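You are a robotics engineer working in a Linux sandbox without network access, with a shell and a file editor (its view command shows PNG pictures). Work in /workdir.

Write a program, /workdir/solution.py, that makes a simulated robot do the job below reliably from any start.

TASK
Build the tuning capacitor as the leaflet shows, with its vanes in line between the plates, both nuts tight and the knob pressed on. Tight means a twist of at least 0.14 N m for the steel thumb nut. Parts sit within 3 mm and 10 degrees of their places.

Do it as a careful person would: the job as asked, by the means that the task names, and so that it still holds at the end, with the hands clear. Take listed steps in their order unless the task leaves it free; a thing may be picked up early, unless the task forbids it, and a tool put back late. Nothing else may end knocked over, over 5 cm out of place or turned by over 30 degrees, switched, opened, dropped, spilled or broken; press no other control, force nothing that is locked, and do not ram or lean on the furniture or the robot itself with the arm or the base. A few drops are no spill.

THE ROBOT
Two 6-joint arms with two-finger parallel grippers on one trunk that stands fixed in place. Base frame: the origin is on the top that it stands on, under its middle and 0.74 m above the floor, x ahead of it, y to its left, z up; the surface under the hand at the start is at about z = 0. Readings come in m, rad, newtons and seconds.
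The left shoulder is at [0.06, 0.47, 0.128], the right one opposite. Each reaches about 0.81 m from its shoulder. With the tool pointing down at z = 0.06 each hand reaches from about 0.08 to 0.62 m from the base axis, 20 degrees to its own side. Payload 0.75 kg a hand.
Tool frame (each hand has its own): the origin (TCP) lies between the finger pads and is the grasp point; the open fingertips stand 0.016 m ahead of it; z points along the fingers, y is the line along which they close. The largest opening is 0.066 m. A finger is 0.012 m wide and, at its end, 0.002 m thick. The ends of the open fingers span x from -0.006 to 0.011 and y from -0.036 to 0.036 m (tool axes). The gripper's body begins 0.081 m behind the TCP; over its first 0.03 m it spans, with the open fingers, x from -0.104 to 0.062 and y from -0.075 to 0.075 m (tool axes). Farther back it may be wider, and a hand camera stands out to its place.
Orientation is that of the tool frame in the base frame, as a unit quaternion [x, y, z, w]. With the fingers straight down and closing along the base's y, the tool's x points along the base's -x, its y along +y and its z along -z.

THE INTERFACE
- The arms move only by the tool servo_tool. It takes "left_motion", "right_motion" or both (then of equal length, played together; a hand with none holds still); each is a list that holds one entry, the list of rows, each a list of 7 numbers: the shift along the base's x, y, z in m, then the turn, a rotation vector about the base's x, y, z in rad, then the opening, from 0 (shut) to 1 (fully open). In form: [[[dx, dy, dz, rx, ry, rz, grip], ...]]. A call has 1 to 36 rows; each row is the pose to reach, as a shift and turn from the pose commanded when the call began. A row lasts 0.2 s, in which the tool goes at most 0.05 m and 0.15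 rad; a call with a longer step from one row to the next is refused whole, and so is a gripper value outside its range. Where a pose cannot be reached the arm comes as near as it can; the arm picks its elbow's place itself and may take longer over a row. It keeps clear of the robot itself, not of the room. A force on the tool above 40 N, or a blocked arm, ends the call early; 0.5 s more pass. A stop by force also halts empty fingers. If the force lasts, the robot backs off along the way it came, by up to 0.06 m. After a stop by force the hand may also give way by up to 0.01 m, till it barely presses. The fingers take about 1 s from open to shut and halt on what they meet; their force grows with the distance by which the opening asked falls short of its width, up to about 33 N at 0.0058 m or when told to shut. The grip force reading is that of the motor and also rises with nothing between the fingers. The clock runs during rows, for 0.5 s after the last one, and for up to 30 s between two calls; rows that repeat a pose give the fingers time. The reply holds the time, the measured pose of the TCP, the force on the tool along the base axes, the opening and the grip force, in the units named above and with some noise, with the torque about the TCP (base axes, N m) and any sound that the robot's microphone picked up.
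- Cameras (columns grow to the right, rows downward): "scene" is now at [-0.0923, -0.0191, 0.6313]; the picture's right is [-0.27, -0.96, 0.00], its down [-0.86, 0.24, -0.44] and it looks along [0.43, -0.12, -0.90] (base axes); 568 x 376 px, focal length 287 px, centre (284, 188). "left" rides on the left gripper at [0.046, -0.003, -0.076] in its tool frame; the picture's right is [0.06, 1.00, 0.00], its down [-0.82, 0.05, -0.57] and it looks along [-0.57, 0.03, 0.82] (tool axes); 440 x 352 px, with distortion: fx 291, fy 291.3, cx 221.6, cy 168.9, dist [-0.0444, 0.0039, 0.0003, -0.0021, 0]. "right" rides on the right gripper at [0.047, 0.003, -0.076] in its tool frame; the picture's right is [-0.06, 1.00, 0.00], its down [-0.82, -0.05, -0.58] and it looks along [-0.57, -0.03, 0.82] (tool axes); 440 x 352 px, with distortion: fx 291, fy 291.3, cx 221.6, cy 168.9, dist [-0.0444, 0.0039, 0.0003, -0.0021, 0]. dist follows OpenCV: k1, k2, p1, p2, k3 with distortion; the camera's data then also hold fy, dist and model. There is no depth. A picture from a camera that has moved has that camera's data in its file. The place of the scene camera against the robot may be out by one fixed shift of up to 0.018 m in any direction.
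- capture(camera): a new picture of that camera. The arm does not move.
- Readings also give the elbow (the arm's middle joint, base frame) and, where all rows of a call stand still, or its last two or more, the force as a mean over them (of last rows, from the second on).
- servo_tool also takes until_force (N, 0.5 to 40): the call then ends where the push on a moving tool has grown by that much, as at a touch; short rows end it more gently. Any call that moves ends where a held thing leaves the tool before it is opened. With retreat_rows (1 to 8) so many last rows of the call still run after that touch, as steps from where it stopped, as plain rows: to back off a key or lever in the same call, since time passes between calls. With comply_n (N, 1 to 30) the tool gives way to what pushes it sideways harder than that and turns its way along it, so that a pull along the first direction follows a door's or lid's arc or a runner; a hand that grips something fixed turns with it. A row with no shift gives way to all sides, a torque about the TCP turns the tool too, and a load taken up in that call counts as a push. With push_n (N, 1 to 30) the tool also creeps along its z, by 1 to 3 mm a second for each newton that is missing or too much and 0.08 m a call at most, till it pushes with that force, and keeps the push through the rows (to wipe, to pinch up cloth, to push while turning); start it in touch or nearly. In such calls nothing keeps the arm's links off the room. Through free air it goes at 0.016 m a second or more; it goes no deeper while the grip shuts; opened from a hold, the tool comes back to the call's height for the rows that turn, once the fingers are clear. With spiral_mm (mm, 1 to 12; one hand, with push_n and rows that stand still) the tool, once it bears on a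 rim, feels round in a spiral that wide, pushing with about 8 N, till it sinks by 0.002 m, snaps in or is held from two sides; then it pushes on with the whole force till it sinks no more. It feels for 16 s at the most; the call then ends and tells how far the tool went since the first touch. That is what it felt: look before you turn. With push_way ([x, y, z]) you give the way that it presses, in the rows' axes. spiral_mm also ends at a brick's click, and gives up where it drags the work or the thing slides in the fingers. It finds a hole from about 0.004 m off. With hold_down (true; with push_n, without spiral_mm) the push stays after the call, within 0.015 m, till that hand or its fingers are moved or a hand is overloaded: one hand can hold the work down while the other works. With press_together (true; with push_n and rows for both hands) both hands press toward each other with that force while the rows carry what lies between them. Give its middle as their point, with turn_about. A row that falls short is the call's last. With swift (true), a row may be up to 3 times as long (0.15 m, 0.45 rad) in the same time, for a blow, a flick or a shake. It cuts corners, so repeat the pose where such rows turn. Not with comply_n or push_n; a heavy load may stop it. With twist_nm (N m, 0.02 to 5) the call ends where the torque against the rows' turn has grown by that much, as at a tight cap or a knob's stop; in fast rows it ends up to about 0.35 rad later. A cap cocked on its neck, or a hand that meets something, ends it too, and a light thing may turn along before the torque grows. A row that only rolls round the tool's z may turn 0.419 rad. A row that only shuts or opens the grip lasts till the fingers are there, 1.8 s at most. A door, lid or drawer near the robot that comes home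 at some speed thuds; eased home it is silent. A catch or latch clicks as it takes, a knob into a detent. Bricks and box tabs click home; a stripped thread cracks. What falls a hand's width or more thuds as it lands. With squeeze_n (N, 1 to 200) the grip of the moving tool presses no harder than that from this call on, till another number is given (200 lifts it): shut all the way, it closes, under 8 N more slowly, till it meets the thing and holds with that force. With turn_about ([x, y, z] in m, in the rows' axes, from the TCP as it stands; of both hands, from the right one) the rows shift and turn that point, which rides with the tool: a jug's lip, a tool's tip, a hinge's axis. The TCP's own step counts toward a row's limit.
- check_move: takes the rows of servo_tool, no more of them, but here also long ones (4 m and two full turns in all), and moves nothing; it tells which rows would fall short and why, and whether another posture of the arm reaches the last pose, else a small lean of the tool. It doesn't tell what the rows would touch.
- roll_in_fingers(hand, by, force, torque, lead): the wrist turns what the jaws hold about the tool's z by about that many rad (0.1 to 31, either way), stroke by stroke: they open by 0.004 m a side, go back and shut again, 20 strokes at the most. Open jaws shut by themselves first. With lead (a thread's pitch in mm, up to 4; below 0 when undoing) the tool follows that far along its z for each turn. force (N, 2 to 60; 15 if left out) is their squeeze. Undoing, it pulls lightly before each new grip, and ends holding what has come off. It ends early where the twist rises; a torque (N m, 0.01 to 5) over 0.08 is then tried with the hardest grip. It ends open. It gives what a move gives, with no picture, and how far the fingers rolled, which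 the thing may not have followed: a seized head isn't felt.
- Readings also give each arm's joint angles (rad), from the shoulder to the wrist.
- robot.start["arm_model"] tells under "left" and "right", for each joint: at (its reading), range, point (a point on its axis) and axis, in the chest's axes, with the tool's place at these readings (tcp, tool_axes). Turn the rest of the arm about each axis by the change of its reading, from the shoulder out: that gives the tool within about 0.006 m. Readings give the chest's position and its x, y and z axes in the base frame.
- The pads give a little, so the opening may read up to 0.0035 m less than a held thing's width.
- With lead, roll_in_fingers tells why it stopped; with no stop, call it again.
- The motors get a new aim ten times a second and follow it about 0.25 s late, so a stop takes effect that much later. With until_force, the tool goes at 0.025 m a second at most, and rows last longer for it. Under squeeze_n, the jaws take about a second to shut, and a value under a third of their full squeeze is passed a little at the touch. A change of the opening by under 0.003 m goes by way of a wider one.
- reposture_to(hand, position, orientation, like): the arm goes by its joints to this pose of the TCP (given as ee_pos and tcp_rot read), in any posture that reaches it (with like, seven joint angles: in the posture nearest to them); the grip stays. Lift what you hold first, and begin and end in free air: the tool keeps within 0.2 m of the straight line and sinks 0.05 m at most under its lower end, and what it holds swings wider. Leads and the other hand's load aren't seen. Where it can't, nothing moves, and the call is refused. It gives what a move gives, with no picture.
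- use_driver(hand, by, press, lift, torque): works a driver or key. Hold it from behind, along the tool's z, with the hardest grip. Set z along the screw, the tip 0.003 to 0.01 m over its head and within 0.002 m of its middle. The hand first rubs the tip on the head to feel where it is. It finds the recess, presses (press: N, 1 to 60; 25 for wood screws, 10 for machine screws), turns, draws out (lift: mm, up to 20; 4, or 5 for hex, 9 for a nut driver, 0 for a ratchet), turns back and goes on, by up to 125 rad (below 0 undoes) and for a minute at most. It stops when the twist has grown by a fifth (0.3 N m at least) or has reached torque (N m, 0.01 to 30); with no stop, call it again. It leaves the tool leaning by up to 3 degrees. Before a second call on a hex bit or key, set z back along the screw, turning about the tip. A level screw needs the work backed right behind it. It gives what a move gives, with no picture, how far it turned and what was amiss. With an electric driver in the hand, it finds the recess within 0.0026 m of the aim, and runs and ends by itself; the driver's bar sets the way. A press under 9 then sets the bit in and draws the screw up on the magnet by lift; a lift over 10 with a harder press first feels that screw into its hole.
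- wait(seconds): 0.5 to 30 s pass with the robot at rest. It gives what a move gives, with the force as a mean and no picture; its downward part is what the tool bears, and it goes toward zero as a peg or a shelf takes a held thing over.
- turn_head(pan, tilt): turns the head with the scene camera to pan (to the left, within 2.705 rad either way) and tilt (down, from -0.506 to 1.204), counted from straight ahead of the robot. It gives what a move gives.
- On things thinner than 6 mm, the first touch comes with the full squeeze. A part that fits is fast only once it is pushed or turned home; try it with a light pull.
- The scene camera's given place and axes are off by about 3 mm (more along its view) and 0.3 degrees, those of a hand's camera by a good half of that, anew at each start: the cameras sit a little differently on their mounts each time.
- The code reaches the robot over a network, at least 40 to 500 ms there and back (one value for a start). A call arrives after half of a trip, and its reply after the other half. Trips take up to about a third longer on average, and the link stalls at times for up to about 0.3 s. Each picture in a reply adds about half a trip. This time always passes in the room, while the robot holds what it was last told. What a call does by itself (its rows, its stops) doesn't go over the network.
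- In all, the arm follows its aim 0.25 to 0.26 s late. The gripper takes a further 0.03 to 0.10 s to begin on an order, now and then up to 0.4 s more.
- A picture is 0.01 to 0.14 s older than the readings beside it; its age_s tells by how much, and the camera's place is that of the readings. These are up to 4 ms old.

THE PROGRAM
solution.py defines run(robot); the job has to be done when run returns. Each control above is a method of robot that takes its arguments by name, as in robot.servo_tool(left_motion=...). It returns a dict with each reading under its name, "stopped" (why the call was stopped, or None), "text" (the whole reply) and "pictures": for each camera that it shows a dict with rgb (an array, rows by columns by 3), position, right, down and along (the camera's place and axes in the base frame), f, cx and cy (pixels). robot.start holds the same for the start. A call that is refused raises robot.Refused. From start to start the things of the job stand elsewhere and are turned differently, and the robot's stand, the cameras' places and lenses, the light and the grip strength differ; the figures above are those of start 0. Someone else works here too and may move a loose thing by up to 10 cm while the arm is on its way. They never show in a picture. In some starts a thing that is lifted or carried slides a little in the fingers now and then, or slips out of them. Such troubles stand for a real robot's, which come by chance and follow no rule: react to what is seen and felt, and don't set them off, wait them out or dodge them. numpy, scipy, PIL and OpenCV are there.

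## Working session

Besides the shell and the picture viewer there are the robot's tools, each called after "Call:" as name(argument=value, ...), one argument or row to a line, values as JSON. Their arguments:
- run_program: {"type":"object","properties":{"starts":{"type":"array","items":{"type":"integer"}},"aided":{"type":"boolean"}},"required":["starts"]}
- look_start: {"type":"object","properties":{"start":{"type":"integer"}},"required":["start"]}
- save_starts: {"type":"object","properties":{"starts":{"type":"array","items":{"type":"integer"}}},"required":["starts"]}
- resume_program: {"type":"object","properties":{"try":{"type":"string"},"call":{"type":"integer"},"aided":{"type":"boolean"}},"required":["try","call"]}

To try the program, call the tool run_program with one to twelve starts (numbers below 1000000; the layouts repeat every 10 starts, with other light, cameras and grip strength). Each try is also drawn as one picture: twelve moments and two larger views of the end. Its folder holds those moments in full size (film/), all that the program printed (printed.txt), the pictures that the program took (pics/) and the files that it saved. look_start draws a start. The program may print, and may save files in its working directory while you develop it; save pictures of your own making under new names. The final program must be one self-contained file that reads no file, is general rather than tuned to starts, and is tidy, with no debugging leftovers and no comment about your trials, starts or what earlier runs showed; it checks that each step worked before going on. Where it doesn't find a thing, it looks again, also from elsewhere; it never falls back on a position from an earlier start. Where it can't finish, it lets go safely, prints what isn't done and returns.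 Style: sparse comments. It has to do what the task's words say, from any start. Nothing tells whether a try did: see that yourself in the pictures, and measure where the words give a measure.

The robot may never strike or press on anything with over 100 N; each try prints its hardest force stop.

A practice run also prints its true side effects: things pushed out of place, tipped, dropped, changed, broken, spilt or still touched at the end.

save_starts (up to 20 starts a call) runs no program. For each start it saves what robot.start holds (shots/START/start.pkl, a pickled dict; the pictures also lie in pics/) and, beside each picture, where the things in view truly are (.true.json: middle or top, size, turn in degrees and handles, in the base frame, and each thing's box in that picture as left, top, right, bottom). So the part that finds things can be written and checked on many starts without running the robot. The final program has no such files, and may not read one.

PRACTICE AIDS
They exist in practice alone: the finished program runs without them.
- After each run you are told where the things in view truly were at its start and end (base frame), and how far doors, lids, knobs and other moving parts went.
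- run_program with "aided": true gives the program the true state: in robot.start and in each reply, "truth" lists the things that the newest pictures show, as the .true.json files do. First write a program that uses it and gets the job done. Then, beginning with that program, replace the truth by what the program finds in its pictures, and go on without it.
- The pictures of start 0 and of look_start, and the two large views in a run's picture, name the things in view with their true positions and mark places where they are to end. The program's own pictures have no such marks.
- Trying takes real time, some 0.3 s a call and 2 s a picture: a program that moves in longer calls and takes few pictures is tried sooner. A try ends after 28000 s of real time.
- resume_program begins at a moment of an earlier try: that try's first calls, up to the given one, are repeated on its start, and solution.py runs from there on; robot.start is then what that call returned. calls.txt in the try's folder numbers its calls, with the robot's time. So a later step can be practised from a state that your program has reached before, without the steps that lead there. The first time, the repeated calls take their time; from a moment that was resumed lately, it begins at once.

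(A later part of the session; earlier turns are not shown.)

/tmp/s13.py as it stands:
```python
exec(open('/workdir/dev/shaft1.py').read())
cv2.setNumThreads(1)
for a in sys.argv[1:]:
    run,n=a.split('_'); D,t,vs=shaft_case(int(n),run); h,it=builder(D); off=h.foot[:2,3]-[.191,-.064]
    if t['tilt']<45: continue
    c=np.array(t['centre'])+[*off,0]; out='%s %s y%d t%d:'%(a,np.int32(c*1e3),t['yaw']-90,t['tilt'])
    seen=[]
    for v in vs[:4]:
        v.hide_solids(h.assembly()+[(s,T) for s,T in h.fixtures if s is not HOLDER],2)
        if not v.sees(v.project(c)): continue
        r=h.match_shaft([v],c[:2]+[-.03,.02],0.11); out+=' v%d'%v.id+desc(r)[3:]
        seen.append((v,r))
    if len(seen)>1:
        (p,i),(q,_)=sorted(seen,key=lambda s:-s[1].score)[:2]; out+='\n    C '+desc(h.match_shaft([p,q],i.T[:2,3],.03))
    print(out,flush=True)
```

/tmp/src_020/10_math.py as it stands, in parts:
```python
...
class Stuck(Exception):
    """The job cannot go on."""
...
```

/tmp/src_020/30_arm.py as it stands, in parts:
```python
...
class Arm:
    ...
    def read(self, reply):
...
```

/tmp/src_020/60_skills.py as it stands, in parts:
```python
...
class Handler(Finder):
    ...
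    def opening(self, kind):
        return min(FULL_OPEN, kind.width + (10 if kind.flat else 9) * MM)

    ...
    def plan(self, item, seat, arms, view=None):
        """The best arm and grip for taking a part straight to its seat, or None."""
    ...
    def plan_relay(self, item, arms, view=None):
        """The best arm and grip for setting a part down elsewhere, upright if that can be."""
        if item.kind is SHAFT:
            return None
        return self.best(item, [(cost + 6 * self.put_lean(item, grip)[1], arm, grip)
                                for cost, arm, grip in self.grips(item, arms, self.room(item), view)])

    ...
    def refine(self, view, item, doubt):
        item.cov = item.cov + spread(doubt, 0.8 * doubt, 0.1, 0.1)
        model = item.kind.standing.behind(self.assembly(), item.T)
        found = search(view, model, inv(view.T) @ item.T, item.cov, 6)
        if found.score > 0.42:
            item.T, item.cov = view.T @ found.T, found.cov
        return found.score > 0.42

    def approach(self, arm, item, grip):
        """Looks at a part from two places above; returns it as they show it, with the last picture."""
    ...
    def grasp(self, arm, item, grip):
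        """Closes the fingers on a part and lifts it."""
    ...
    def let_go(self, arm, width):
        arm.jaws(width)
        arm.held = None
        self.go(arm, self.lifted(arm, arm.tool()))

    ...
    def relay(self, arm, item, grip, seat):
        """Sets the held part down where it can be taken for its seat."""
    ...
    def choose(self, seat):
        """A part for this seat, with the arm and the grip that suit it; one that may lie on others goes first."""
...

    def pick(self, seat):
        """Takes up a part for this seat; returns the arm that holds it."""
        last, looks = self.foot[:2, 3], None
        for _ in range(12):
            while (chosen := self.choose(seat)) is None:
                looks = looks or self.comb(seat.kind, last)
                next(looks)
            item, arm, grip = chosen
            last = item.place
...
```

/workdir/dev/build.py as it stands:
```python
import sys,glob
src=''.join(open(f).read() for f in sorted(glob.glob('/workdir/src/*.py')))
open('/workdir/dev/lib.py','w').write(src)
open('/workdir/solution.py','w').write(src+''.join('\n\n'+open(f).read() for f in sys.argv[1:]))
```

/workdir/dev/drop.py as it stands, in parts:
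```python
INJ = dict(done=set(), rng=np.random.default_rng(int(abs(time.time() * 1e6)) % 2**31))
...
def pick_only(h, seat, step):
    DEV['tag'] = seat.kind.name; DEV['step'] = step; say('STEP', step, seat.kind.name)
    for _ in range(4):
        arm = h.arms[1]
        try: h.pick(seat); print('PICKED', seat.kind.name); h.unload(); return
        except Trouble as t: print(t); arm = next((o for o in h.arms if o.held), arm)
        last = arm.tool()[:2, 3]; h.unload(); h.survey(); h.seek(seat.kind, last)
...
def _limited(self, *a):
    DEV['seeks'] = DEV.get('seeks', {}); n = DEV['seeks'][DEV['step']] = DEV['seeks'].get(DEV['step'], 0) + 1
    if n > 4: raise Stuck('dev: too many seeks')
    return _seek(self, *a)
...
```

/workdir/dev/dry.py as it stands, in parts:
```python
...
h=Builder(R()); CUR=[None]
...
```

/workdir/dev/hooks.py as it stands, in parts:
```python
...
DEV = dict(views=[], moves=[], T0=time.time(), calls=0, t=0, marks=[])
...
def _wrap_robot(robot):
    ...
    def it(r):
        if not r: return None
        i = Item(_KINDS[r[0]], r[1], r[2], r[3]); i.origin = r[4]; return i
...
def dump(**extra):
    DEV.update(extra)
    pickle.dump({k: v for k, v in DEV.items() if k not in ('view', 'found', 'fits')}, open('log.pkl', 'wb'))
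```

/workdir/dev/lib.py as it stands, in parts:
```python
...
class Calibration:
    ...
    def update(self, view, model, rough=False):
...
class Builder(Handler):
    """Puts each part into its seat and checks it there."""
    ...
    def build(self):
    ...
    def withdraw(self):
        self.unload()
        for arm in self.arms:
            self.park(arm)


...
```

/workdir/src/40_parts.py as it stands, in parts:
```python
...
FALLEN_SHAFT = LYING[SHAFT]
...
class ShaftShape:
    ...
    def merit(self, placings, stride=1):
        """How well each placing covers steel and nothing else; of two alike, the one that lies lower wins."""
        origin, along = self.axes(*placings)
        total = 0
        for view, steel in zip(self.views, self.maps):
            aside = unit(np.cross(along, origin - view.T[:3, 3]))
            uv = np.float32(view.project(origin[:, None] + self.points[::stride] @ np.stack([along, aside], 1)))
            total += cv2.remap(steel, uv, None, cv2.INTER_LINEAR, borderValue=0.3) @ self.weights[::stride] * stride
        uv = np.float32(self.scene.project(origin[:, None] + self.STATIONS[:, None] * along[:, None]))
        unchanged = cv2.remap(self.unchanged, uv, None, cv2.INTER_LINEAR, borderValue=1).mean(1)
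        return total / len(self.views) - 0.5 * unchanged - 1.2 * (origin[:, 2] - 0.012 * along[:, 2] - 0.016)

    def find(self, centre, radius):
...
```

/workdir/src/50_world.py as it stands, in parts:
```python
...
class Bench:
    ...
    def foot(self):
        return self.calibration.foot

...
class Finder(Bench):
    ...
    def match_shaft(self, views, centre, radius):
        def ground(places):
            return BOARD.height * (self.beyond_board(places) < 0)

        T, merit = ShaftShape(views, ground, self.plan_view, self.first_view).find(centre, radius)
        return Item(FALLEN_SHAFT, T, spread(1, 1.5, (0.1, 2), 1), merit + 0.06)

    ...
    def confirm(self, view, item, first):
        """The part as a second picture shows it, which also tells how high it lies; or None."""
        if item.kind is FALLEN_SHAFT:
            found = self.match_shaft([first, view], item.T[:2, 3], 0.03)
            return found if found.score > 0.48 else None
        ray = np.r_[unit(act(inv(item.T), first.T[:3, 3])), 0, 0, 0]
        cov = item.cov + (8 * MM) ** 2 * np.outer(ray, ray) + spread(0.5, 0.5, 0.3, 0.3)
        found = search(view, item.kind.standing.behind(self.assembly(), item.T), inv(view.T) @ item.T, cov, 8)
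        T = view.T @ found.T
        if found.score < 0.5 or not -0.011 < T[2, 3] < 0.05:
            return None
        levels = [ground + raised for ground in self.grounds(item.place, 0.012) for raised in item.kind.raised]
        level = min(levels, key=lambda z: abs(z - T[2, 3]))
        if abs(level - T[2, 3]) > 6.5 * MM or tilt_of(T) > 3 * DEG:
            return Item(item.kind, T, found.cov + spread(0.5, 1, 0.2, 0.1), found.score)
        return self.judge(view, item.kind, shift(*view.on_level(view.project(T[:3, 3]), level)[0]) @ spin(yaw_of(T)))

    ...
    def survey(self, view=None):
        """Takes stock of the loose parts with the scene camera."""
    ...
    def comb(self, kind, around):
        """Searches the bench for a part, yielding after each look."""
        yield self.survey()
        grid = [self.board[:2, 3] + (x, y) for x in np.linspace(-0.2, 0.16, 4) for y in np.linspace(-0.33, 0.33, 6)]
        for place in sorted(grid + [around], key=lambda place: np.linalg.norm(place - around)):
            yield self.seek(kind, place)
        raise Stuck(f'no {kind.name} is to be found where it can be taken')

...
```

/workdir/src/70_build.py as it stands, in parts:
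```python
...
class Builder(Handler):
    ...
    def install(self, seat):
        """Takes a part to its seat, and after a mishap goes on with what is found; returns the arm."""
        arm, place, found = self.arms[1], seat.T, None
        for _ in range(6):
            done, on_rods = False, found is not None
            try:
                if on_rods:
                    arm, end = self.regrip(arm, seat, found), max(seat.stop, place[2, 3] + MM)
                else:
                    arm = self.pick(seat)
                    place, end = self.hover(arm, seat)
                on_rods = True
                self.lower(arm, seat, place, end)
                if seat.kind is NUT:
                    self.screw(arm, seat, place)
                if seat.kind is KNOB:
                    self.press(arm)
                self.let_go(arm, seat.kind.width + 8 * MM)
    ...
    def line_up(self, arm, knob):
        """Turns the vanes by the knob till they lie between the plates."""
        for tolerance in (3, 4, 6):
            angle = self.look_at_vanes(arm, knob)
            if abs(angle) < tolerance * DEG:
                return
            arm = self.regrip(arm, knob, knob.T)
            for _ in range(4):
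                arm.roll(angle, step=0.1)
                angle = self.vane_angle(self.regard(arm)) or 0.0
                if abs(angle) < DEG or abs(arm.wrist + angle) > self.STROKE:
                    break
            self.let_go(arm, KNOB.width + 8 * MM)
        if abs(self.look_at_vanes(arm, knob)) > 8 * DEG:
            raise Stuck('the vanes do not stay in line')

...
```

View /tmp/m.png

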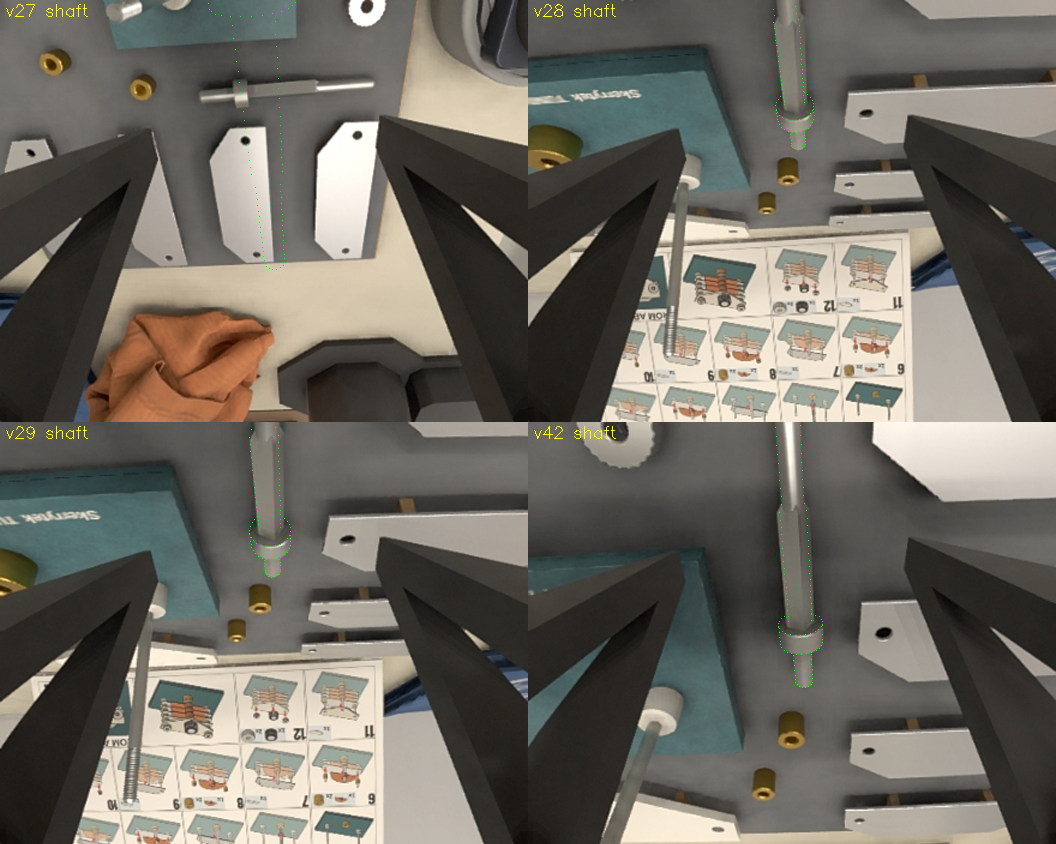

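```bash
cd /workdir; python3 - <<'EOF'
p='src/40_parts.py'; s=open(p).read()
old="""        return total / len(self.views) - 0.5 * unchanged - 1.2 * (origin[:, 2] - 0.012 * along[:, 2] - 0.016)
"""
new="""        height = origin[:, 2] - 0.012 * along[:, 2] - 0.016
        return total / len(self.views) - 0.5 * unchanged - 1.2 * height - 0.025 * (placings[4] > 0)
"""
assert old in s; s=s.replace(old,new); open(p,'w').write(s)
p='src/50_world.py'; s=open(p).read()
assert "merit + 0.06)" in s
s=s.replace("merit + 0.06)","merit + 0.23)").replace("return found if found.score > 0.48 else None","return found if found.score > 0.5 else None")
open(p,'w').write(s)
p='src/60_skills.py'; s=open(p).read()
s=s.replace("""        return found.score > 0.42

""","""        return found.score > 0.42 or item.kind is FALLEN_SHAFT

""")
a=s.index("    def pick(self, seat):")
s=s[:a]+'''    def pick(self, seat, last):
        """Takes up a part for this seat, searching round its last place if need be; returns the arm that holds it."""
        looks = None
        for _ in range(12):
            while (chosen := self.choose(seat)) is None:
                looks = looks or self.comb(seat.kind, last)
                next(looks)
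            item, arm, grip = chosen
            last = item.place
            item, view = self.approach(arm, item, grip)
            if item is not None:
                direct = self.plan(item, seat, [arm], view) or self.plan(item, seat, self.arms)
                choice = direct or self.plan_relay(item, [arm], view) or self.plan_relay(item, self.arms)
                if choice is None:
                    self.misses.append(item)
                    continue
                arm, grip = choice
                self.failed.append(item.T @ grip)
                if not self.grasp(arm, item, grip):
                    self.items.remove(item)
                    self.let_go(arm, max(arm.width, self.opening(seat.kind)))
                elif direct:
                    self.failed.pop()
                    held = arm.held
                    held.kind, held.T, held.origin = seat.kind, held.T @ held.kind.rest, item.T @ held.kind.rest
                    return arm
                else:
                    self.failed.pop()
                    self.relay(arm, item, grip, seat)
            self.survey()
        raise Stuck(f'no {seat.kind.name} could be picked up')
'''
open(p,'w').write(s)
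p='src/70_build.py'; s=open(p).read()
s=s.replace("arm, place, found = self.arms[1], seat.T, None","arm, place, found, last = self.arms[1], seat.T, None, self.foot[:2, 3]")
s=s.replace("arm = self.pick(seat)","arm = self.pick(seat, last)")
open(p,'w').write(s)
p='dev/drop.py'; s=open(p).read()
s=s.replace("try: h.pick(seat);","try: h.pick(seat, last);").replace("    for _ in range(4):\n        arm = h.arms[1]","    last = h.foot[:2, 3]\n    for _ in range(4):\n        arm = h.arms[1]").replace("if n > 4:","if n > 6:")
open(p,'w').write(s)
EOF
sed -n 60,200p dev/dry.py; cat dev/t_all.py; cat dev/full.py; export OMP_NUM_THREADS=1 OPENBLAS_NUM_THREADS=1
(timeout 550 python3 /tmp/s13.py 020_24 020_26 017_22 017_24 > /tmp/o1 2>&1 &); timeout 550 python3 /tmp/s13.py 019_21 019_25 017_27 017_28 >/tmp/o2 2>&1; sleep 8; grep -h -A0 -E "^    C|Error" /tmp/o1 /tmp/o2
```

```text
    T=item.T@grip; print('   grasp',arm.side,item.kind.name,item.T[:3,3]*1e3,'lean',round(lean_of(T)/DEG),'q',arm.joints(T),'clear %.1f'%(1e3*self.room(item).clearance(T,self.opening(item.kind)))); return _g(self,arm,item,grip)
Handler.grasp=g
_sd=Handler.set_down
def sd(self,arm,tool): print('   set down',tool[:3,3]*1e3,arm.joints(tool)); _sd(self,arm,tool)
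Handler.set_down=sd
_h=Builder.hover
def hv(self,arm,seat):
    r=_h(self,arm,seat); T=self.holding_at(arm,*r); print('   put end %.1f'%(r[1]*1e3),'q',arm.joints(T),'clear %.1f'%(1e3*self.room().clearance(T,seat.kind.width+.006))); return r
Builder.hover=hv
for a in h.arms: a.reply=st
ANG=iter([.1,.03,.01,0,0,0,0]); Builder.vane_angle=lambda s,v:(fit(v,VANE.model,np.eye(4),C),next(ANG))[1]
if os.environ.get('HOOKS'):
    os.chdir('/tmp')
    exec(open('/workdir/dev/hooks.py').read()); _keep(v,None)
    checkpoint(h); s0=DEV['states'][0]; s0['plan_rec']=DEV['views'][0]; restore(R(),pickle.loads(pickle.dumps(s0)))
for a in h.arms: h.park(a)
WORST[0]=0
if len(sys.argv)>2: h.todo=eval(sys.argv[2])
while h.todo:
    seat=h.todo[0]; CUR[0]=seat.kind; t=time.time(); t0=TIME[0]
    arm=h.install(seat); print(seat.kind.name,'cpu %.1f sim %d'%(time.time()-t,TIME[0]-t0))
    h.todo.pop(0)
h.line_up(arm,seat); h.withdraw(); print('DONE sim',TIME[0],'worst swing',WORST[0])
def run(robot):
    INJ.update(steps={0, 1, 2, 3, 16, 17, 19}, aside=INJ['rng'].choice([0, .01, .02]))
    print('aside', INJ['aside'])
    def plan(h):
        S = seats()
        for step in (0, 1, 2, 3, 19, 17, 16):
            try:
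                if step == 0: install_next(h)
                else: pick_only(h, S[step], step)
            except Exception:
                print('NOTE FAILED step', step); traceback.print_exc(file=sys.stdout, limit=-3)
                try: h.unload()
                except Exception: pass
    drive(robot, plan)
def run(robot):
    robot = _wrap_robot(robot)
    h = Builder(robot)
    try:
        try: h.build(); print('BUILT')
        except Exception: traceback.print_exc(file=sys.stdout)
        h.withdraw()
    except Exception: traceback.print_exc(file=sys.stdout)
    finally: dump(); print('real', time.time() - DEV['T0'], 'cpu', time.process_time()); print('-' * 1500)
    C lyi(381,-134,14.6 y57 t100 0.57)
--
    C lyi(296,-247,24.7 y-113 t101 1.01)
--
    C lyi(263,-196,24.3 y-175 t101 0.87)
--
    C lyi(304,-170,31.9 y151 t109 0.72)
--
    C lyi(323,-148,19.7 y31 t97 0.76)
--
    C lyi(336,-132,17.8 y156 t95 0.88)
--
    C lyi(277,-177,17.7 y-107 t95 0.81)
--
    C lyi(281,-218,18.3 y-63 t95 1.01)
```

```bash
cd /workdir; ls runs | tail -3; for f in src/*; do echo "== $f $(diff /tmp/src_020/$(basename $f) $f | wc -l)"; done; grep -n "0.025 \* (placings\|merit + 0.23\|or item.kind is FALLEN_SHAFT\|def pick\|self.pick" src/*; cat /tmp/o1 /tmp/o2
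```

```text
020_start27
020_start28
020_start29
== src/10_math.py 0
== src/20_vision.py 0
== src/30_arm.py 0
== src/40_parts.py 54
== src/50_world.py 26
== src/60_skills.py 33
== src/70_build.py 8
src/40_parts.py:135:        return total / len(self.views) - 0.5 * unchanged - 1.2 * height - 0.025 * (placings[4] > 0)
src/50_world.py:330:        return Item(FALLEN_SHAFT, T, spread(1, 1.5, (0.1, 2), 1), merit + 0.23)
src/60_skills.py:139:        return found.score > 0.42 or item.kind is FALLEN_SHAFT
src/60_skills.py:295:    def pick(self, seat, last):
src/70_build.py:201:                    arm = self.pick(seat, last)
020_24 [ 381 -132   13] y-116 t99: v20(381,-134,14.1 y58 t100 0.63) v24(365,-134,24.8 y-152 t69 0.58)
    C lyi(381,-134,14.6 y57 t100 0.57)
020_26 [ 296 -244   32] y-114 t93: v20(300,-242,16.8 y-117 t94 0.99) v21(300,-249,19.5 y-120 t87 1.06) v22(296,-247,25.6 y-113 t102 1.09) v23(293,-248,28.5 y-118 t74 0.93)
    C lyi(296,-247,24.7 y-113 t101 1.01)
017_22 [ 267 -197   24] y-181 t101: v20(265,-194,18.9 y-172 t96 0.79) v21(264,-196,24.6 y-175 t101 0.96) v22(262,-196,31.7 y-173 t109 0.71) v23(263,-193,16.5 y-172 t93 0.80)
    C lyi(263,-196,24.3 y-175 t101 0.87)
017_24 [ 304 -169   31] y-41 t109: v20(304,-168,28.8 y153 t106 0.71) v22(285,-162,34.7 y165 t68 0.75) v23(301,-178,16.8 y142 t92 0.90)
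    C lyi(304,-170,31.9 y151 t109 0.72)
019_21 [ 325 -147   16] y-148 t93: v20(322,-149,18.8 y33 t96 0.68) v21(323,-149,18.3 y31 t95 0.77) v22(322,-148,21.3 y31 t98 0.74) v23(323,-148,18.5 y32 t95 0.75)
    C lyi(323,-148,19.7 y31 t97 0.76)
019_25 [ 338 -134   16] y-201 t93: v20(336,-131,16.2 y156 t93 0.91) v21(337,-133,16.5 y156 t93 0.90) v22(339,-134,26.2 y157 t77 0.85) v23(350,-140,28.8 y157 t67 0.65)
    C lyi(336,-132,17.8 y156 t95 0.88)
017_27 [ 278 -179   16] y-109 t93: v20(277,-176,17.0 y-107 t94 0.87) v22(269,-173,35.7 y-122 t67 0.80) v23(276,-183,16.7 y-108 t92 0.69) v24(277,-181,16.2 y-108 t93 0.61)
    C lyi(277,-177,17.7 y-107 t95 0.81)
017_28 [ 281 -219   16] y-243 t93: v20(281,-217,16.3 y-63 t93 1.02) v21(280,-217,16.3 y-63 t93 1.02) v22(280,-217,16.7 y-63 t92 0.95) v23(280,-216,16.9 y-63 t92 1.04)
    C lyi(281,-218,18.3 y-63 t95 1.01)
```

```bash
cd /workdir; python3 - <<'EOF'
p='src/40_parts.py'; s=open(p).read()
s=s.replace(" - 1.2 * height - 0.025 * (placings[4] > 0)"," - 1.2 * height"); open(p,'w').write(s)
EOF
for n in 20 21 22 23 24 25 26 27 28 29; do echo "$n: $(grep -E 'PICKED|FAILED' runs/017_start$n/printed.txt | tr '\n' ';')"; done
export OMP_NUM_THREADS=1 OPENBLAS_NUM_THREADS=1
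(timeout 500 python3 dev/dry.py 4 > /tmp/o1 2>&1 &); timeout 500 python3 dev/dry.py 7 > /tmp/o2 2>&1; sleep 20; grep -E "set down|SURVEY|SEEK|DONE|Error|Stuck|lying" /tmp/o1 /tmp/o2 | cut -c1-150
```

```text
20: NOTE FAILED step 0;PICKED plate;PICKED vane;PICKED sleeve;PICKED knob;PICKED nut;PICKED end plate;
21: NOTE FAILED step 0;PICKED plate;PICKED vane;PICKED sleeve;PICKED knob;PICKED nut;PICKED end plate;
22: NOTE FAILED step 0;PICKED plate;PICKED vane;PICKED sleeve;PICKED knob;PICKED nut;PICKED end plate;
23: PICKED plate;PICKED vane;PICKED sleeve;PICKED knob;PICKED nut;PICKED end plate;
24: NOTE FAILED step 0;PICKED plate;PICKED vane;PICKED sleeve;PICKED knob;PICKED nut;PICKED end plate;
25: PICKED plate;PICKED vane;PICKED sleeve;PICKED knob;PICKED nut;PICKED end plate;
26: NOTE FAILED step 0;PICKED plate;PICKED vane;PICKED sleeve;NOTE FAILED step 19;PICKED nut;NOTE FAILED step 16;
27: NOTE FAILED step 0;PICKED plate;PICKED vane;PICKED sleeve;PICKED knob;PICKED nut;PICKED end plate;
28: NOTE FAILED step 0;PICKED plate;PICKED vane;PICKED sleeve;PICKED knob;PICKED nut;PICKED end plate;
29: NOTE FAILED step 0;PICKED plate;PICKED vane;PICKED sleeve;PICKED knob;PICKED nut;PICKED end plate;
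/tmp/o1:   grasp right lying sleeve [  44.1 -218.1    0. ] lean -22 q [ 1.31 -0.02  2.41  0.48  0.91  1.  ] clear 2.3
/tmp/o1:   set down [ 256.41 -213.56   30.23] [ 1.4   0.15  2.44 -1.28  0.91  2.44]
/tmp/o1:   SURVEY
/tmp/o1:DONE sim 1154.1000000000035 worst swing 0.0004354811904109107
/tmp/o2:   grasp right lying sleeve [401.12 -36.55   0.  ] lean -22 q [ 1.01  0.62  1.41 -0.37  0.88 -2.12] clear 2.1
/tmp/o2:   set down [ 272.98 -228.23   28.22] [ 1.33  0.14  2.48 -1.36  0.86  2.46]
/tmp/o2:   SURVEY
/tmp/o2:DONE sim 1171.4000000000028 worst swing 0.00024561373972785405
```

```bash
cd /workdir; sed -i "s/if n > 6: raise/if n > 8 and DEV['step'] == 0: raise/" dev/drop.py
cat > dev/t_full.py <<'EOF'
def run(robot):
    INJ.update(steps={0}, aside=INJ['rng'].choice([0, .003, .006, .01]))
    print('aside', INJ['aside'])
    robot = _wrap_robot(robot)
    h = Builder(robot)
    try:
        try: h.build(); print('BUILT')
        except Exception: traceback.print_exc(file=sys.stdout)
        h.withdraw()
    except Exception: traceback.print_exc(file=sys.stdout)
    finally: dump(); print('real', time.time() - DEV['T0'], 'cpu', time.process_time()); print('-' * 1500)
EOF
export OMP_NUM_THREADS=1; HOOKS=1 timeout 300 python3 dev/dry.py 1 "h.todo[:4]+h.todo[-1:]" 2>&1 | tail -4 | cut -c1-200
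python3 dev/build.py dev/hooks.py dev/drop.py dev/t_full.py; python3 -c "import ast;ast.parse(open('solution.py').read())"; python3 -m pyflakes dev/lib.py 2>&1 | head; cp -r src /tmp/src_021
```

```text
[0 0s]   NOTE VANES v67 0.90 n60 0.6
[0 0s]   cal v68 True 0.90 n60 cost 0.0 top moved [0. 0. 0.] 
[0 0s]   NOTE VANES v68 0.90 n60 0
DONE sim 306.7999999999999 worst swing 0.0004323643323291687
python3.13: No module named pyflakes
```

Call:
run_program(
  starts=[50,51,52,53,54,55,56,57,58,59,63,65],
  aided=true,
)

```text
start 50: the program ran to its end; ended at 2123 s after 1205 calls; force stops 0; side effects: none; picture: runs/021_start50/film.png
truly, at the start (base frame, m): square shaft middle [0.329, -0.192, 0.068], turned -90.0 degrees; fixed plate middle [0.099, 0.144, 0.02], turned -90.0 degrees; brass sleeve middle [0.373, -0.145, 0.016], turned 88.0 degrees; fixed plate middle [0.179, 0.144, 0.02], turned -90.0 degrees; brass sleeve middle [0.238, 0.047, 0.016], turned -110.0 degrees; fixed plate middle [0.259, 0.144, 0.02], turned -90.0 degrees; brass sleeve middle [0.291, 0.027, 0.016], turned 149.0 degrees; fixed plate middle [0.339, 0.144, 0.02], turned -90.0 degrees; copper vane middle [0.109, -0.302, 0.017], turned -90.0 degrees; copper vane middle [0.197, -0.302, 0.017], turned -90.0 degrees; copper vane middle [0.285, -0.302, 0.017], turned -90.0 degrees; white end plate middle [0.322, -0.064, 0.022], turned -90.0 degrees; steel thumb nut middle [0.095, 0.006, 0.016], turned -90.0 degrees; steel thumb nut middle [0.095, -0.054, 0.016], turned -90.0 degrees; tuning knob middle [0.095, -0.119, 0.021], turned -90.0 degrees; capacitor foot middle [0.191, -0.064, 0.067], turned -90.0 degrees
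truly, at the end (base frame, m): square shaft middle [0.174, -0.065, 0.074], turned -91.0 degrees; fixed plate middle [0.208, -0.066, 0.04], turned -90.0 degrees; brass sleeve middle [0.201, -0.121, 0.064], turned -145.0 degrees; fixed plate middle [0.208, -0.066, 0.056], turned -90.0 degrees; fixed plate middle [0.208, -0.066, 0.072], turned -90.0 degrees; brass sleeve middle [0.202, -0.121, 0.048], turned 91.0 degrees; fixed plate middle [0.208, -0.066, 0.088], turned -90.0 degrees; copper vane middle [0.192, -0.066, 0.054], turned -91.0 degrees; copper vane middle [0.193, -0.065, 0.086], turned -91.0 degrees; copper vane middle [0.192, -0.066, 0.07], turned -91.0 degrees; white end plate middle [0.192, -0.065, 0.106], turned -90.0 degrees; steel thumb nut middle [0.202, -0.009, 0.116], turned -180.0 degrees; steel thumb nut middle [0.202, -0.121, 0.116], turned -90.0 degrees; tuning knob middle [0.175, -0.065, 0.127], turned -65.0 degrees; orange t-shirt middle [0.278, 0.398, 0.051], its own corners (two of the hem, then the upper outer ends) [[0.279, 0.484, 0.001], [0.25, 0.446, 0.002], [0.187, 0.32, 0.001], [0.207, 0.464, 0.001]], the middle of its top edge [0.241, 0.344, 0.077], 11% lying open; green t-shirt middle [0.329, -0.518, 0.042], its own corners (two of the hem, then the upper outer ends) [[0.293, -0.397, 0.002], [0.195, -0.551, 0.011], [0.266, -0.576, 0.011], [0.343, -0.464, 0.001]], the middle of its top edge [0.277, -0.623, 0.008], 12% lying open
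  0.03 -0.08  0.26 -2.09 -0.  ] in foot [-16.74   0.53 117.81]
[1190 2100s]    move z 139.7 miss [ 0.34 -0.34  0.61  2.51 -3.14  0.62] F [1.9 3.3 6.2]
[1191 2100s]   held v312 0.86 w32.9 at [ 0.76  0.06 20.24] by [-0.06 -0.01 -0.04  0.39 -2.06  0.  ] in foot [-17.04  -0.32 109.48]
[1192 2102s]    bear 8 z 137.3 F [ 0.4 -0.4  7. ]
[1193 2104s]    bear 11 z 137.0 F [ 0.8  0.  11.7]
[1194 2106s] !! servo_tool None ['heard: snap']
[1194 2106s]    bear 14 z 136.0 F [-0.5 -1.4 14.7]
[1195 2107s]    bear 10 z 136.0 F [ 2.3  4.9 16.6]
[1196 2109s]    bear 0 z 136.0 F [-0.1 -0.1 -3.4]
[1197 2110s]    jaws 43.8 force 0.1
[1201 2114s]   cal v313 True 0.86 n125 cost 0.1 top moved [-0.09  0.06 -0.  ] 
[1201 2114s]   INSPECT v313 0.84 n80 [ 0.41 -0.4   0.61  5.9   7.88  0.  ]
[1201 2114s] STEP 20 line
[1201 2114s] CHECKPOINT 1201
[1204 2117s]   cal v314 True 0.86 n128 cost 0.2 top moved [-0.05 -0.07 -0.02] 
[1204 2117s]   NOTE VANES v314 0.97 n64 -1.0
BUILT
real 4801.298813819885 cpu 403.399666615
---------------------------------------------------------------------------------------------------------------------------------------------------------------------------------------------------------------------------------------------------------------------------------------------------------------------------------------------------------------------------------------------------------------------------------------------------------------------------------------------------------------------------------------------------------------------------------------------------------------------------------------------------------------------------------------------------------------------------------------------------------------------------------------------------------------------------------------------------------------------------------------------------------------------------------------------------------------------------------------------------------------------------------------------------------------------------------------------------------------------------------------------------------------------------------------------------------------------------------------------------------------------------------------------------------------------------------------------------------------------------------------------------------------------------------------------------------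---------------------------------------------------------------------------------------------------

start 51: the program ran to its end; ended at 2023 s after 1258 calls; force stops 0; side effects: none; picture: runs/021_start51/film.png
truly, at the start (base frame, m): square shaft middle [0.329, -0.192, 0.068], turned -90.0 degrees; fixed plate middle [0.099, 0.144, 0.02], turned -90.0 degrees; brass sleeve middle [0.305, -0.232, 0.016], turned -112.0 degrees; brass sleeve middle [0.244, -0.384, 0.007], turned 177.0 degrees; fixed plate middle [0.179, 0.144, 0.02], turned -90.0 degrees; brass sleeve middle [0.039, -0.293, 0.007], turned 155.0 degrees; brass sleeve middle [0.103, -0.233, 0.016], turned 119.0 degrees; fixed plate middle [0.259, 0.144, 0.02], turned -90.0 degrees; brass sleeve middle [0.121, -0.196, 0.016], turned -170.0 degrees; brass sleeve middle [0.07, -0.19, 0.016], turned -59.0 degrees; fixed plate middle [0.339, 0.144, 0.02], turned -90.0 degrees; brass sleeve middle [0.393, -0.326, 0.006], turned -84.0 degrees; brass sleeve middle [0.36, -0.163, 0.016], turned 39.0 degrees; copper vane middle [0.109, -0.302, 0.017], turned -90.0 degrees; copper vane middle [0.197, -0.302, 0.017], turned -90.0 degrees; copper vane middle [0.285, -0.302, 0.017], turned -90.0 degrees
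truly, at the end (base frame, m): square shaft middle [0.175, -0.064, 0.074], turned 179.0 degrees; fixed plate middle [0.208, -0.064, 0.04], turned -90.0 degrees; brass sleeve middle [0.202, -0.12, 0.048], turned 80.0 degrees; fixed plate middle [0.209, -0.065, 0.056], turned -90.0 degrees; brass sleeve middle [0.202, -0.008, 0.096], turned 66.0 degrees; brass sleeve middle [0.202, -0.12, 0.064], turned 66.0 degrees; fixed plate middle [0.208, -0.065, 0.072], turned -90.0 degrees; fixed plate middle [0.208, -0.064, 0.088], turned -90.0 degrees; brass sleeve middle [0.202, -0.12, 0.096], turned -35.0 degrees; copper vane middle [0.192, -0.064, 0.054], turned -91.0 degrees; copper vane middle [0.193, -0.064, 0.07], turned -91.0 degrees; copper vane middle [0.193, -0.064, 0.086], turned -91.0 degrees; white end plate middle [0.192, -0.064, 0.106], turned -91.0 degrees; steel thumb nut middle [0.202, -0.008, 0.116], turned 177.0 degrees; steel thumb nut middle [0.202, -0.12, 0.116], turned -125.0 degrees; tuning knob middle [0.175, -0.064, 0.127], turned -65.0 degrees
]   held v316 0.90 w32.6 at [ 0.9   0.09 20.27] by [-0.03 -0.01 -0.01 -0.   -1.23 -0.  ] in foot [-16.82   1.   118.62]
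[1244 2005s]    move z 139.2 miss [ 0.4   0.31  0.22 -0.27  2.89 -0.45] F [1.2 2.8 5.8]
[1245 2005s]   held v317 0.89 w32.6 at [ 0.88  0.09 20.26] by [-0.03 -0.   -0.01  0.15 -1.19 -0.  ] in foot [-17.02   0.67 109.22]
[1246 2006s]    bear 8 z 137.5 F [0.6 1.8 9.4]
[1247 2008s] !! servo_tool None ['heard: snap']
[1247 2008s]    bear 11 z 136.3 F [ 1.5  2.3 12. ]
[1248 2010s]    bear 10 z 136.3 F [ 0.  -3.8  8.7]
[1249 2011s]    bear 0 z 136.3 F [2.  7.9 4.4]
[1250 2012s]    jaws 43.9 force 0.0
[1254 2016s]   cal v318 True 0.86 n124 cost 0.2 top moved [-0.18 -0.35  0.02] 
[1254 2016s]   INSPECT v318 0.88 n80 [ 0.58  0.03  0.76  0.72 12.8  -0.  ]
[1254 2016s] STEP 20 line
[1254 2016s] CHECKPOINT 1254
[1257 2018s]   cal v319 True 0.86 n128 cost 0.3 top moved [-0.08  0.02 -0.03] 
[1257 2018s]   NOTE VANES v319 1.00 n63 -0.5
BUILT
real 4423.061365604401 cpu 407.231293948
------------------------------------------------------------------------------------------------------------------------------------------------------------------------------------------------------------------------------------------------------------------------------------------------------------------------------------------------------------------------------------------------------------------------------------------------------------------------------------------------------------------------------------------------------------------------------------------------------------------------------------------------------------------------------------------------------------------------------------------------------------------------------------------------------------------------------------------------------------------------------------------------------------------------------------------------------------------------------------------------------------------------------------------------------------------------------------------------------------------------------------------------------------------------------------------------------------------------------------------------------------------------------------------------------------------------------------------------------------------------------------------------------------------------------------------------------------------------------------------------------------------------------------------------------------

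start 52: the program ran to its end; ended at 1737 s after 1101 calls; force stops 0; side effects: none; picture: runs/021_start52/film.png
truly, at the start (base frame, m): square shaft middle [0.329, -0.192, 0.068], turned -90.0 degrees; fixed plate middle [0.099, 0.144, 0.02], turned -90.0 degrees; brass sleeve middle [0.045, -0.208, 0.007], turned -85.0 degrees; brass sleeve middle [0.025, -0.252, 0.007], turned 171.0 degrees; fixed plate middle [0.179, 0.144, 0.02], turned -90.0 degrees; brass sleeve middle [-0.018, -0.205, 0.007], turned -175.0 degrees; brass sleeve middle [0.045, -0.287, 0.007], turned 61.0 degrees; fixed plate middle [0.259, 0.144, 0.02], turned -90.0 degrees; brass sleeve middle [0.087, -0.167, 0.016], turned -137.0 degrees; brass sleeve middle [0.293, 0.028, 0.016], turned -16.0 degrees; fixed plate middle [0.339, 0.144, 0.02], turned -90.0 degrees; brass sleeve middle [-0.037, -0.294, 0.007], turned 71.0 degrees; brass sleeve middle [0.351, -0.331, 0.016], turned 120.0 degrees; copper vane middle [0.109, -0.302, 0.017], turned -90.0 degrees; copper vane middle [0.197, -0.302, 0.017], turned -90.0 degrees; copper vane middle [0.285, -0.302, 0.017], turned -90.0 degrees
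truly, at the end (base frame, m): square shaft middle [0.174, -0.066, 0.074], turned 89.0 degrees; fixed plate middle [0.207, -0.065, 0.04], turned -90.0 degrees; fixed plate middle [0.208, -0.065, 0.056], turned -90.0 degrees; fixed plate middle [0.208, -0.065, 0.072], turned -90.0 degrees; fixed plate middle [0.208, -0.066, 0.088], turned -90.0 degrees; brass sleeve middle [0.201, -0.122, 0.064], turned -53.0 degrees; brass sleeve middle [0.201, -0.121, 0.048], turned -68.0 degrees; copper vane middle [0.192, -0.066, 0.054], turned -91.0 degrees; copper vane middle [0.192, -0.066, 0.07], turned -91.0 degrees; copper vane middle [0.192, -0.066, 0.086], turned -91.0 degrees; white end plate middle [0.192, -0.066, 0.106], turned -90.0 degrees; steel thumb nut middle [0.201, -0.01, 0.116], turned 156.0 degrees; steel thumb nut middle [0.201, -0.122, 0.116], turned 105.0 degrees; tuning knob middle [0.174, -0.066, 0.127], turned -61.0 degrees; orange t-shirt middle [0.278, 0.398, 0.051], its own corners (two of the hem, then the upper outer ends) [[0.279, 0.484, 0.001], [0.25, 0.446, 0.002], [0.187, 0.32, 0.001], [0.207, 0.464, 0.001]], the middle of its top edge [0.241, 0.344, 0.077], 11% lying open; green t-shirt middle [0.329, -0.518, 0.042], its own corners (two of the hem, then the upper outer ends) [[0.293, -0.397, 0.002], [0.195, -0.551, 0.011], [0.266, -0.576, 0.011], [0.343, -0.464, 0.001]], the middle of its top edge [0.277, -0.623, 0.008], 12% lying open
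02 -0.05  0.94 -2.46  0.01] in foot [-16.23  -0.96 119.32]
[1086 1716s]    move z 141.4 miss [ 0.19  0.18  1.7   4.89 -2.55  1.96] F [ 0.3 -0.4  5.5]
[1087 1716s]   held v279 0.90 w33.6 at [ 1.95 -0.1  21.18] by [-0.   -0.01 -0.05  0.55 -1.55  0.  ] in foot [-16.35   0.04 110.68]
[1088 1718s]    bear 8 z 139.1 F [-0.4  0.1  3.2]
[1089 1719s]    bear 11 z 137.7 F [ 3.   4.4 13.6]
[1090 1721s] !! servo_tool None ['heard: snap']
[1090 1721s]    bear 14 z 136.8 F [ 0.  -2.7 13.5]
[1091 1723s]    bear 10 z 136.8 F [ 2.2  2.7 14.5]
[1092 1724s]    bear 0 z 136.9 F [ 1.2  2.9 -0.6]
[1093 1725s]    jaws 43.7 force 0.0
[1097 1729s]   cal v280 True 0.82 n126 cost 0.1 top moved [-0.14 -0.16 -0.03] 
[1097 1729s]   INSPECT v280 0.81 n80 [ 0.33 -0.17 -0.03 -1.48  2.79 -0.  ]
[1097 1729s] STEP 20 line
[1097 1729s] CHECKPOINT 1097
[1100 1732s]   cal v281 True 0.77 n129 cost 0.3 top moved [-0.08  0.   -0.04] 
[1100 1732s]   NOTE VANES v281 0.98 n64 -0.4
BUILT
real 4048.8546369075775 cpu 224.923993118
---------------------------------------------------------------------------------------------------------------------------------------------------------------------------------------------------------------------------------------------------------------------------------------------------------------------------------------------------------------------------------------------------------------------------------------------------------------------------------------------------------------------------------------------------------------------------------------------------------------------------------------------------------------------------------------------------------------------------------------------------------------------------------------------------------------------------------------------------------------------------------------------------------------------------------------------------------------------------------------------------------------------------------------------------------------------------------------------------------------------------------------------------------------------------------------------------------------------------------------------------------------------------------------------------------------------------------------------------------------------------------------------------------------------------------------------------------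---------------------------------------------------------------------------------------------------

start 53: the program ran to its end; ended at 72 s after 29 calls; force stops 0; side effects: none; picture: runs/021_start53/film.png
truly, at the start (base frame, m): square shaft middle [0.329, -0.192, 0.068], turned -90.0 degrees; fixed plate middle [0.099, 0.144, 0.02], turned -90.0 degrees; brass sleeve middle [0.171, 0.042, 0.016], turned -89.0 degrees; brass sleeve middle [0.237, -0.384, 0.007], turned -133.0 degrees; fixed plate middle [0.179, 0.144, 0.02], turned -90.0 degrees; brass sleeve middle [-0.031, 0.1, 0.007], turned -94.0 degrees; brass sleeve middle [0.372, -0.155, 0.016], turned 138.0 degrees; fixed plate middle [0.259, 0.144, 0.02], turned -90.0 degrees; brass sleeve middle [0.325, -0.221, 0.016], turned -3.0 degrees; brass sleeve middle [0.108, -0.211, 0.016], turned -135.0 degrees; fixed plate middle [0.339, 0.144, 0.02], turned -90.0 degrees; brass sleeve middle [0.016, -0.182, 0.007], turned -66.0 degrees; brass sleeve middle [0.378, -0.249, 0.016], turned 103.0 degrees; copper vane middle [0.109, -0.302, 0.017], turned -90.0 degrees; copper vane middle [0.197, -0.302, 0.017], turned -90.0 degrees; copper vane middle [0.285, -0.302, 0.017], turned -90.0 degrees
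truly, at the end (base frame, m): square shaft middle [0.329, -0.192, 0.068], turned -90.0 degrees; fixed plate middle [0.099, 0.144, 0.02], turned -90.0 degrees; brass sleeve middle [0.171, 0.042, 0.016], turned -89.0 degrees; brass sleeve middle [0.237, -0.384, 0.007], turned -133.0 degrees; fixed plate middle [0.179, 0.144, 0.02], turned -90.0 degrees; brass sleeve middle [-0.031, 0.1, 0.007], turned -94.0 degrees; brass sleeve middle [0.372, -0.155, 0.016], turned 138.0 degrees; fixed plate middle [0.259, 0.144, 0.02], turned -90.0 degrees; brass sleeve middle [0.325, -0.221, 0.016], turned -3.0 degrees; brass sleeve middle [0.108, -0.211, 0.016], turned -135.0 degrees; fixed plate middle [0.339, 0.144, 0.02], turned -90.0 degrees; brass sleeve middle [0.016, -0.182, 0.007], turned -66.0 degrees; brass sleeve middle [0.378, -0.249, 0.016], turned 103.0 degrees; copper vane middle [0.109, -0.302, 0.017], turned -90.0 degrees; copper vane middle [0.197, -0.302, 0.017], turned -90.0 degrees; copper vane middle [0.285, -0.302, 0.017], turned -90.0 degrees
66s]   cal v12 True 0.88 n423 cost 0.9 top moved [ 0.19 -0.07  0.  ] 
Traceback (most recent call last):
  File "solution.py", line 2226, in run
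    try: h.build(); print('BUILT')
         ~~~~~~~^^
  File "solution.py", line 1969, in build
    self.prepare()
    ~~~~~~~~~~~~^^
  File "solution.py", line 1190, in prepare
    self.find_furniture(view)
    ~~~~~~~~~~~~~~~~~~~^^^^^^
  File "solution.py", line 2027, in <lambda>
    setattr(cls, name, lambda self, *a, **k: g(f, self, *a, **k))
                                             ~^^^^^^^^^^^^^^^^^^
  File "solution.py", line 2048, in _
    f(self, view); view.rec['T'] = view.T; say('board', log6(self.board) * 1e3, 'foot', log6(self.foot) * 1e3, 'leaflet', [T[:3, 3] * 1e3 for s, T in self.fixtures[3:]])
    ~^^^^^^^^^^^^
  File "solution.py", line 1200, in find_furniture
    raise Stuck('the board under the foot is not to be seen')
<run_path>.Stuck: the board under the foot is not to be seen
real 91.46298050880432 cpu 13.955628324
------------------------------------------------------------------------------------------------------------------------------------------------------------------------------------------------------------------------------------------------------------------------------------------------------------------------------------------------------------------------------------------------------------------------------------------------------------------------------------------------------------------------------------------------------------------------------------------------------------------------------------------------------------------------------------------------------------------------------------------------------------------------------------------------------------------------------------------------------------------------------------------------------------------------------------------------------------------------------------------------------------------------------------------------------------------------------------------------------------------------------------------------------------------------------------------------------------------------------------------------------------------------------------------------------------------------------------------------------------------------------------------------------------------------------------------------------------------------------------------------------------------------------------------------------------

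start 54: the program ran to its end; ended at 2133 s after 1388 calls; force stops 0; side effects: none; picture: runs/021_start54/film.png
truly, at the start (base frame, m): square shaft middle [0.329, -0.192, 0.068], turned -90.0 degrees; fixed plate middle [0.099, 0.144, 0.02], turned -90.0 degrees; brass sleeve middle [0.187, -0.439, 0.007], turned -146.0 degrees; brass sleeve middle [0.049, -0.219, 0.007], turned -91.0 degrees; fixed plate middle [0.179, 0.144, 0.02], turned -90.0 degrees; brass sleeve middle [0.341, -0.255, 0.016], turned -33.0 degrees; brass sleeve middle [0.357, -0.341, 0.016], turned 109.0 degrees; fixed plate middle [0.259, 0.144, 0.02], turned -90.0 degrees; brass sleeve middle [0.396, -0.307, 0.007], turned 150.0 degrees; brass sleeve middle [0.028, -0.304, 0.007], turned 96.0 degrees; fixed plate middle [0.339, 0.144, 0.02], turned -90.0 degrees; brass sleeve middle [0.04, -0.247, 0.007], turned 174.0 degrees; copper vane middle [0.109, -0.302, 0.017], turned -90.0 degrees; copper vane middle [0.197, -0.302, 0.017], turned -90.0 degrees; copper vane middle [0.285, -0.302, 0.017], turned -90.0 degrees; white end plate middle [0.322, -0.064, 0.022], turned -90.0 degrees
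truly, at the end (base frame, m): square shaft middle [0.173, -0.067, 0.074], turned 89.0 degrees; fixed plate middle [0.206, -0.068, 0.04], turned -91.0 degrees; brass sleeve middle [0.199, -0.124, 0.064], turned -54.0 degrees; fixed plate middle [0.207, -0.068, 0.056], turned -91.0 degrees; brass sleeve middle [0.199, -0.124, 0.048], turned -24.0 degrees; fixed plate middle [0.207, -0.068, 0.072], turned -91.0 degrees; brass sleeve middle [0.199, -0.124, 0.096], turned 20.0 degrees; fixed plate middle [0.207, -0.068, 0.088], turned -91.0 degrees; brass sleeve middle [0.201, -0.012, 0.096], turned -158.0 degrees; copper vane middle [0.191, -0.068, 0.054], turned -91.0 degrees; copper vane middle [0.191, -0.068, 0.07], turned -91.0 degrees; copper vane middle [0.191, -0.068, 0.086], turned -91.0 degrees; white end plate middle [0.191, -0.067, 0.106], turned -91.0 degrees; steel thumb nut middle [0.201, -0.012, 0.116], turned -149.0 degrees; steel thumb nut middle [0.199, -0.124, 0.116], turned 172.0 degrees; tuning knob middle [0.173, -0.067, 0.127], turned -161.0 degrees
]   held v313 0.91 w32.6 at [-0.26 -0.25 20.44] by [-0.03 -0.    0.01  0.66 -0.7   0.01] in foot [-16.7   -0.65 118.34]
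[1374 2114s]    move z 140.5 miss [ 0.27  0.23  1.94  6.66 -4.03 -2.37] F [1.9 0.9 5.4]
[1375 2114s]   held v314 0.91 w32.6 at [-0.25 -0.27 20.44] by [ 0.02 -0.02 -0.01  0.93  0.09  0.02] in foot [-17.22  -0.29 110.47]
[1376 2116s]    bear 8 z 136.8 F [1.4 4.6 7.1]
[1377 2118s] !! servo_tool None ['heard: snap']
[1377 2118s]    bear 11 z 135.6 F [ 0.9  3.  12.6]
[1378 2119s]    bear 10 z 135.5 F [-0.7 -6.6  8. ]
[1379 2121s]    bear 0 z 135.6 F [1.5 6.  1.8]
[1380 2122s]    jaws 43.6 force 0.0
[1384 2126s]   cal v315 True 0.89 n124 cost 0.0 top moved [ 0.03 -0.05 -0.  ] 
[1384 2126s]   INSPECT v315 0.90 n80 [ 0.3   0.34  0.46 -3.16  3.   -0.  ]
[1384 2126s] STEP 20 line
[1384 2126s] CHECKPOINT 1384
[1387 2128s]   cal v316 True 0.83 n128 cost 1.3 top moved [-0.2   0.03 -0.04] 
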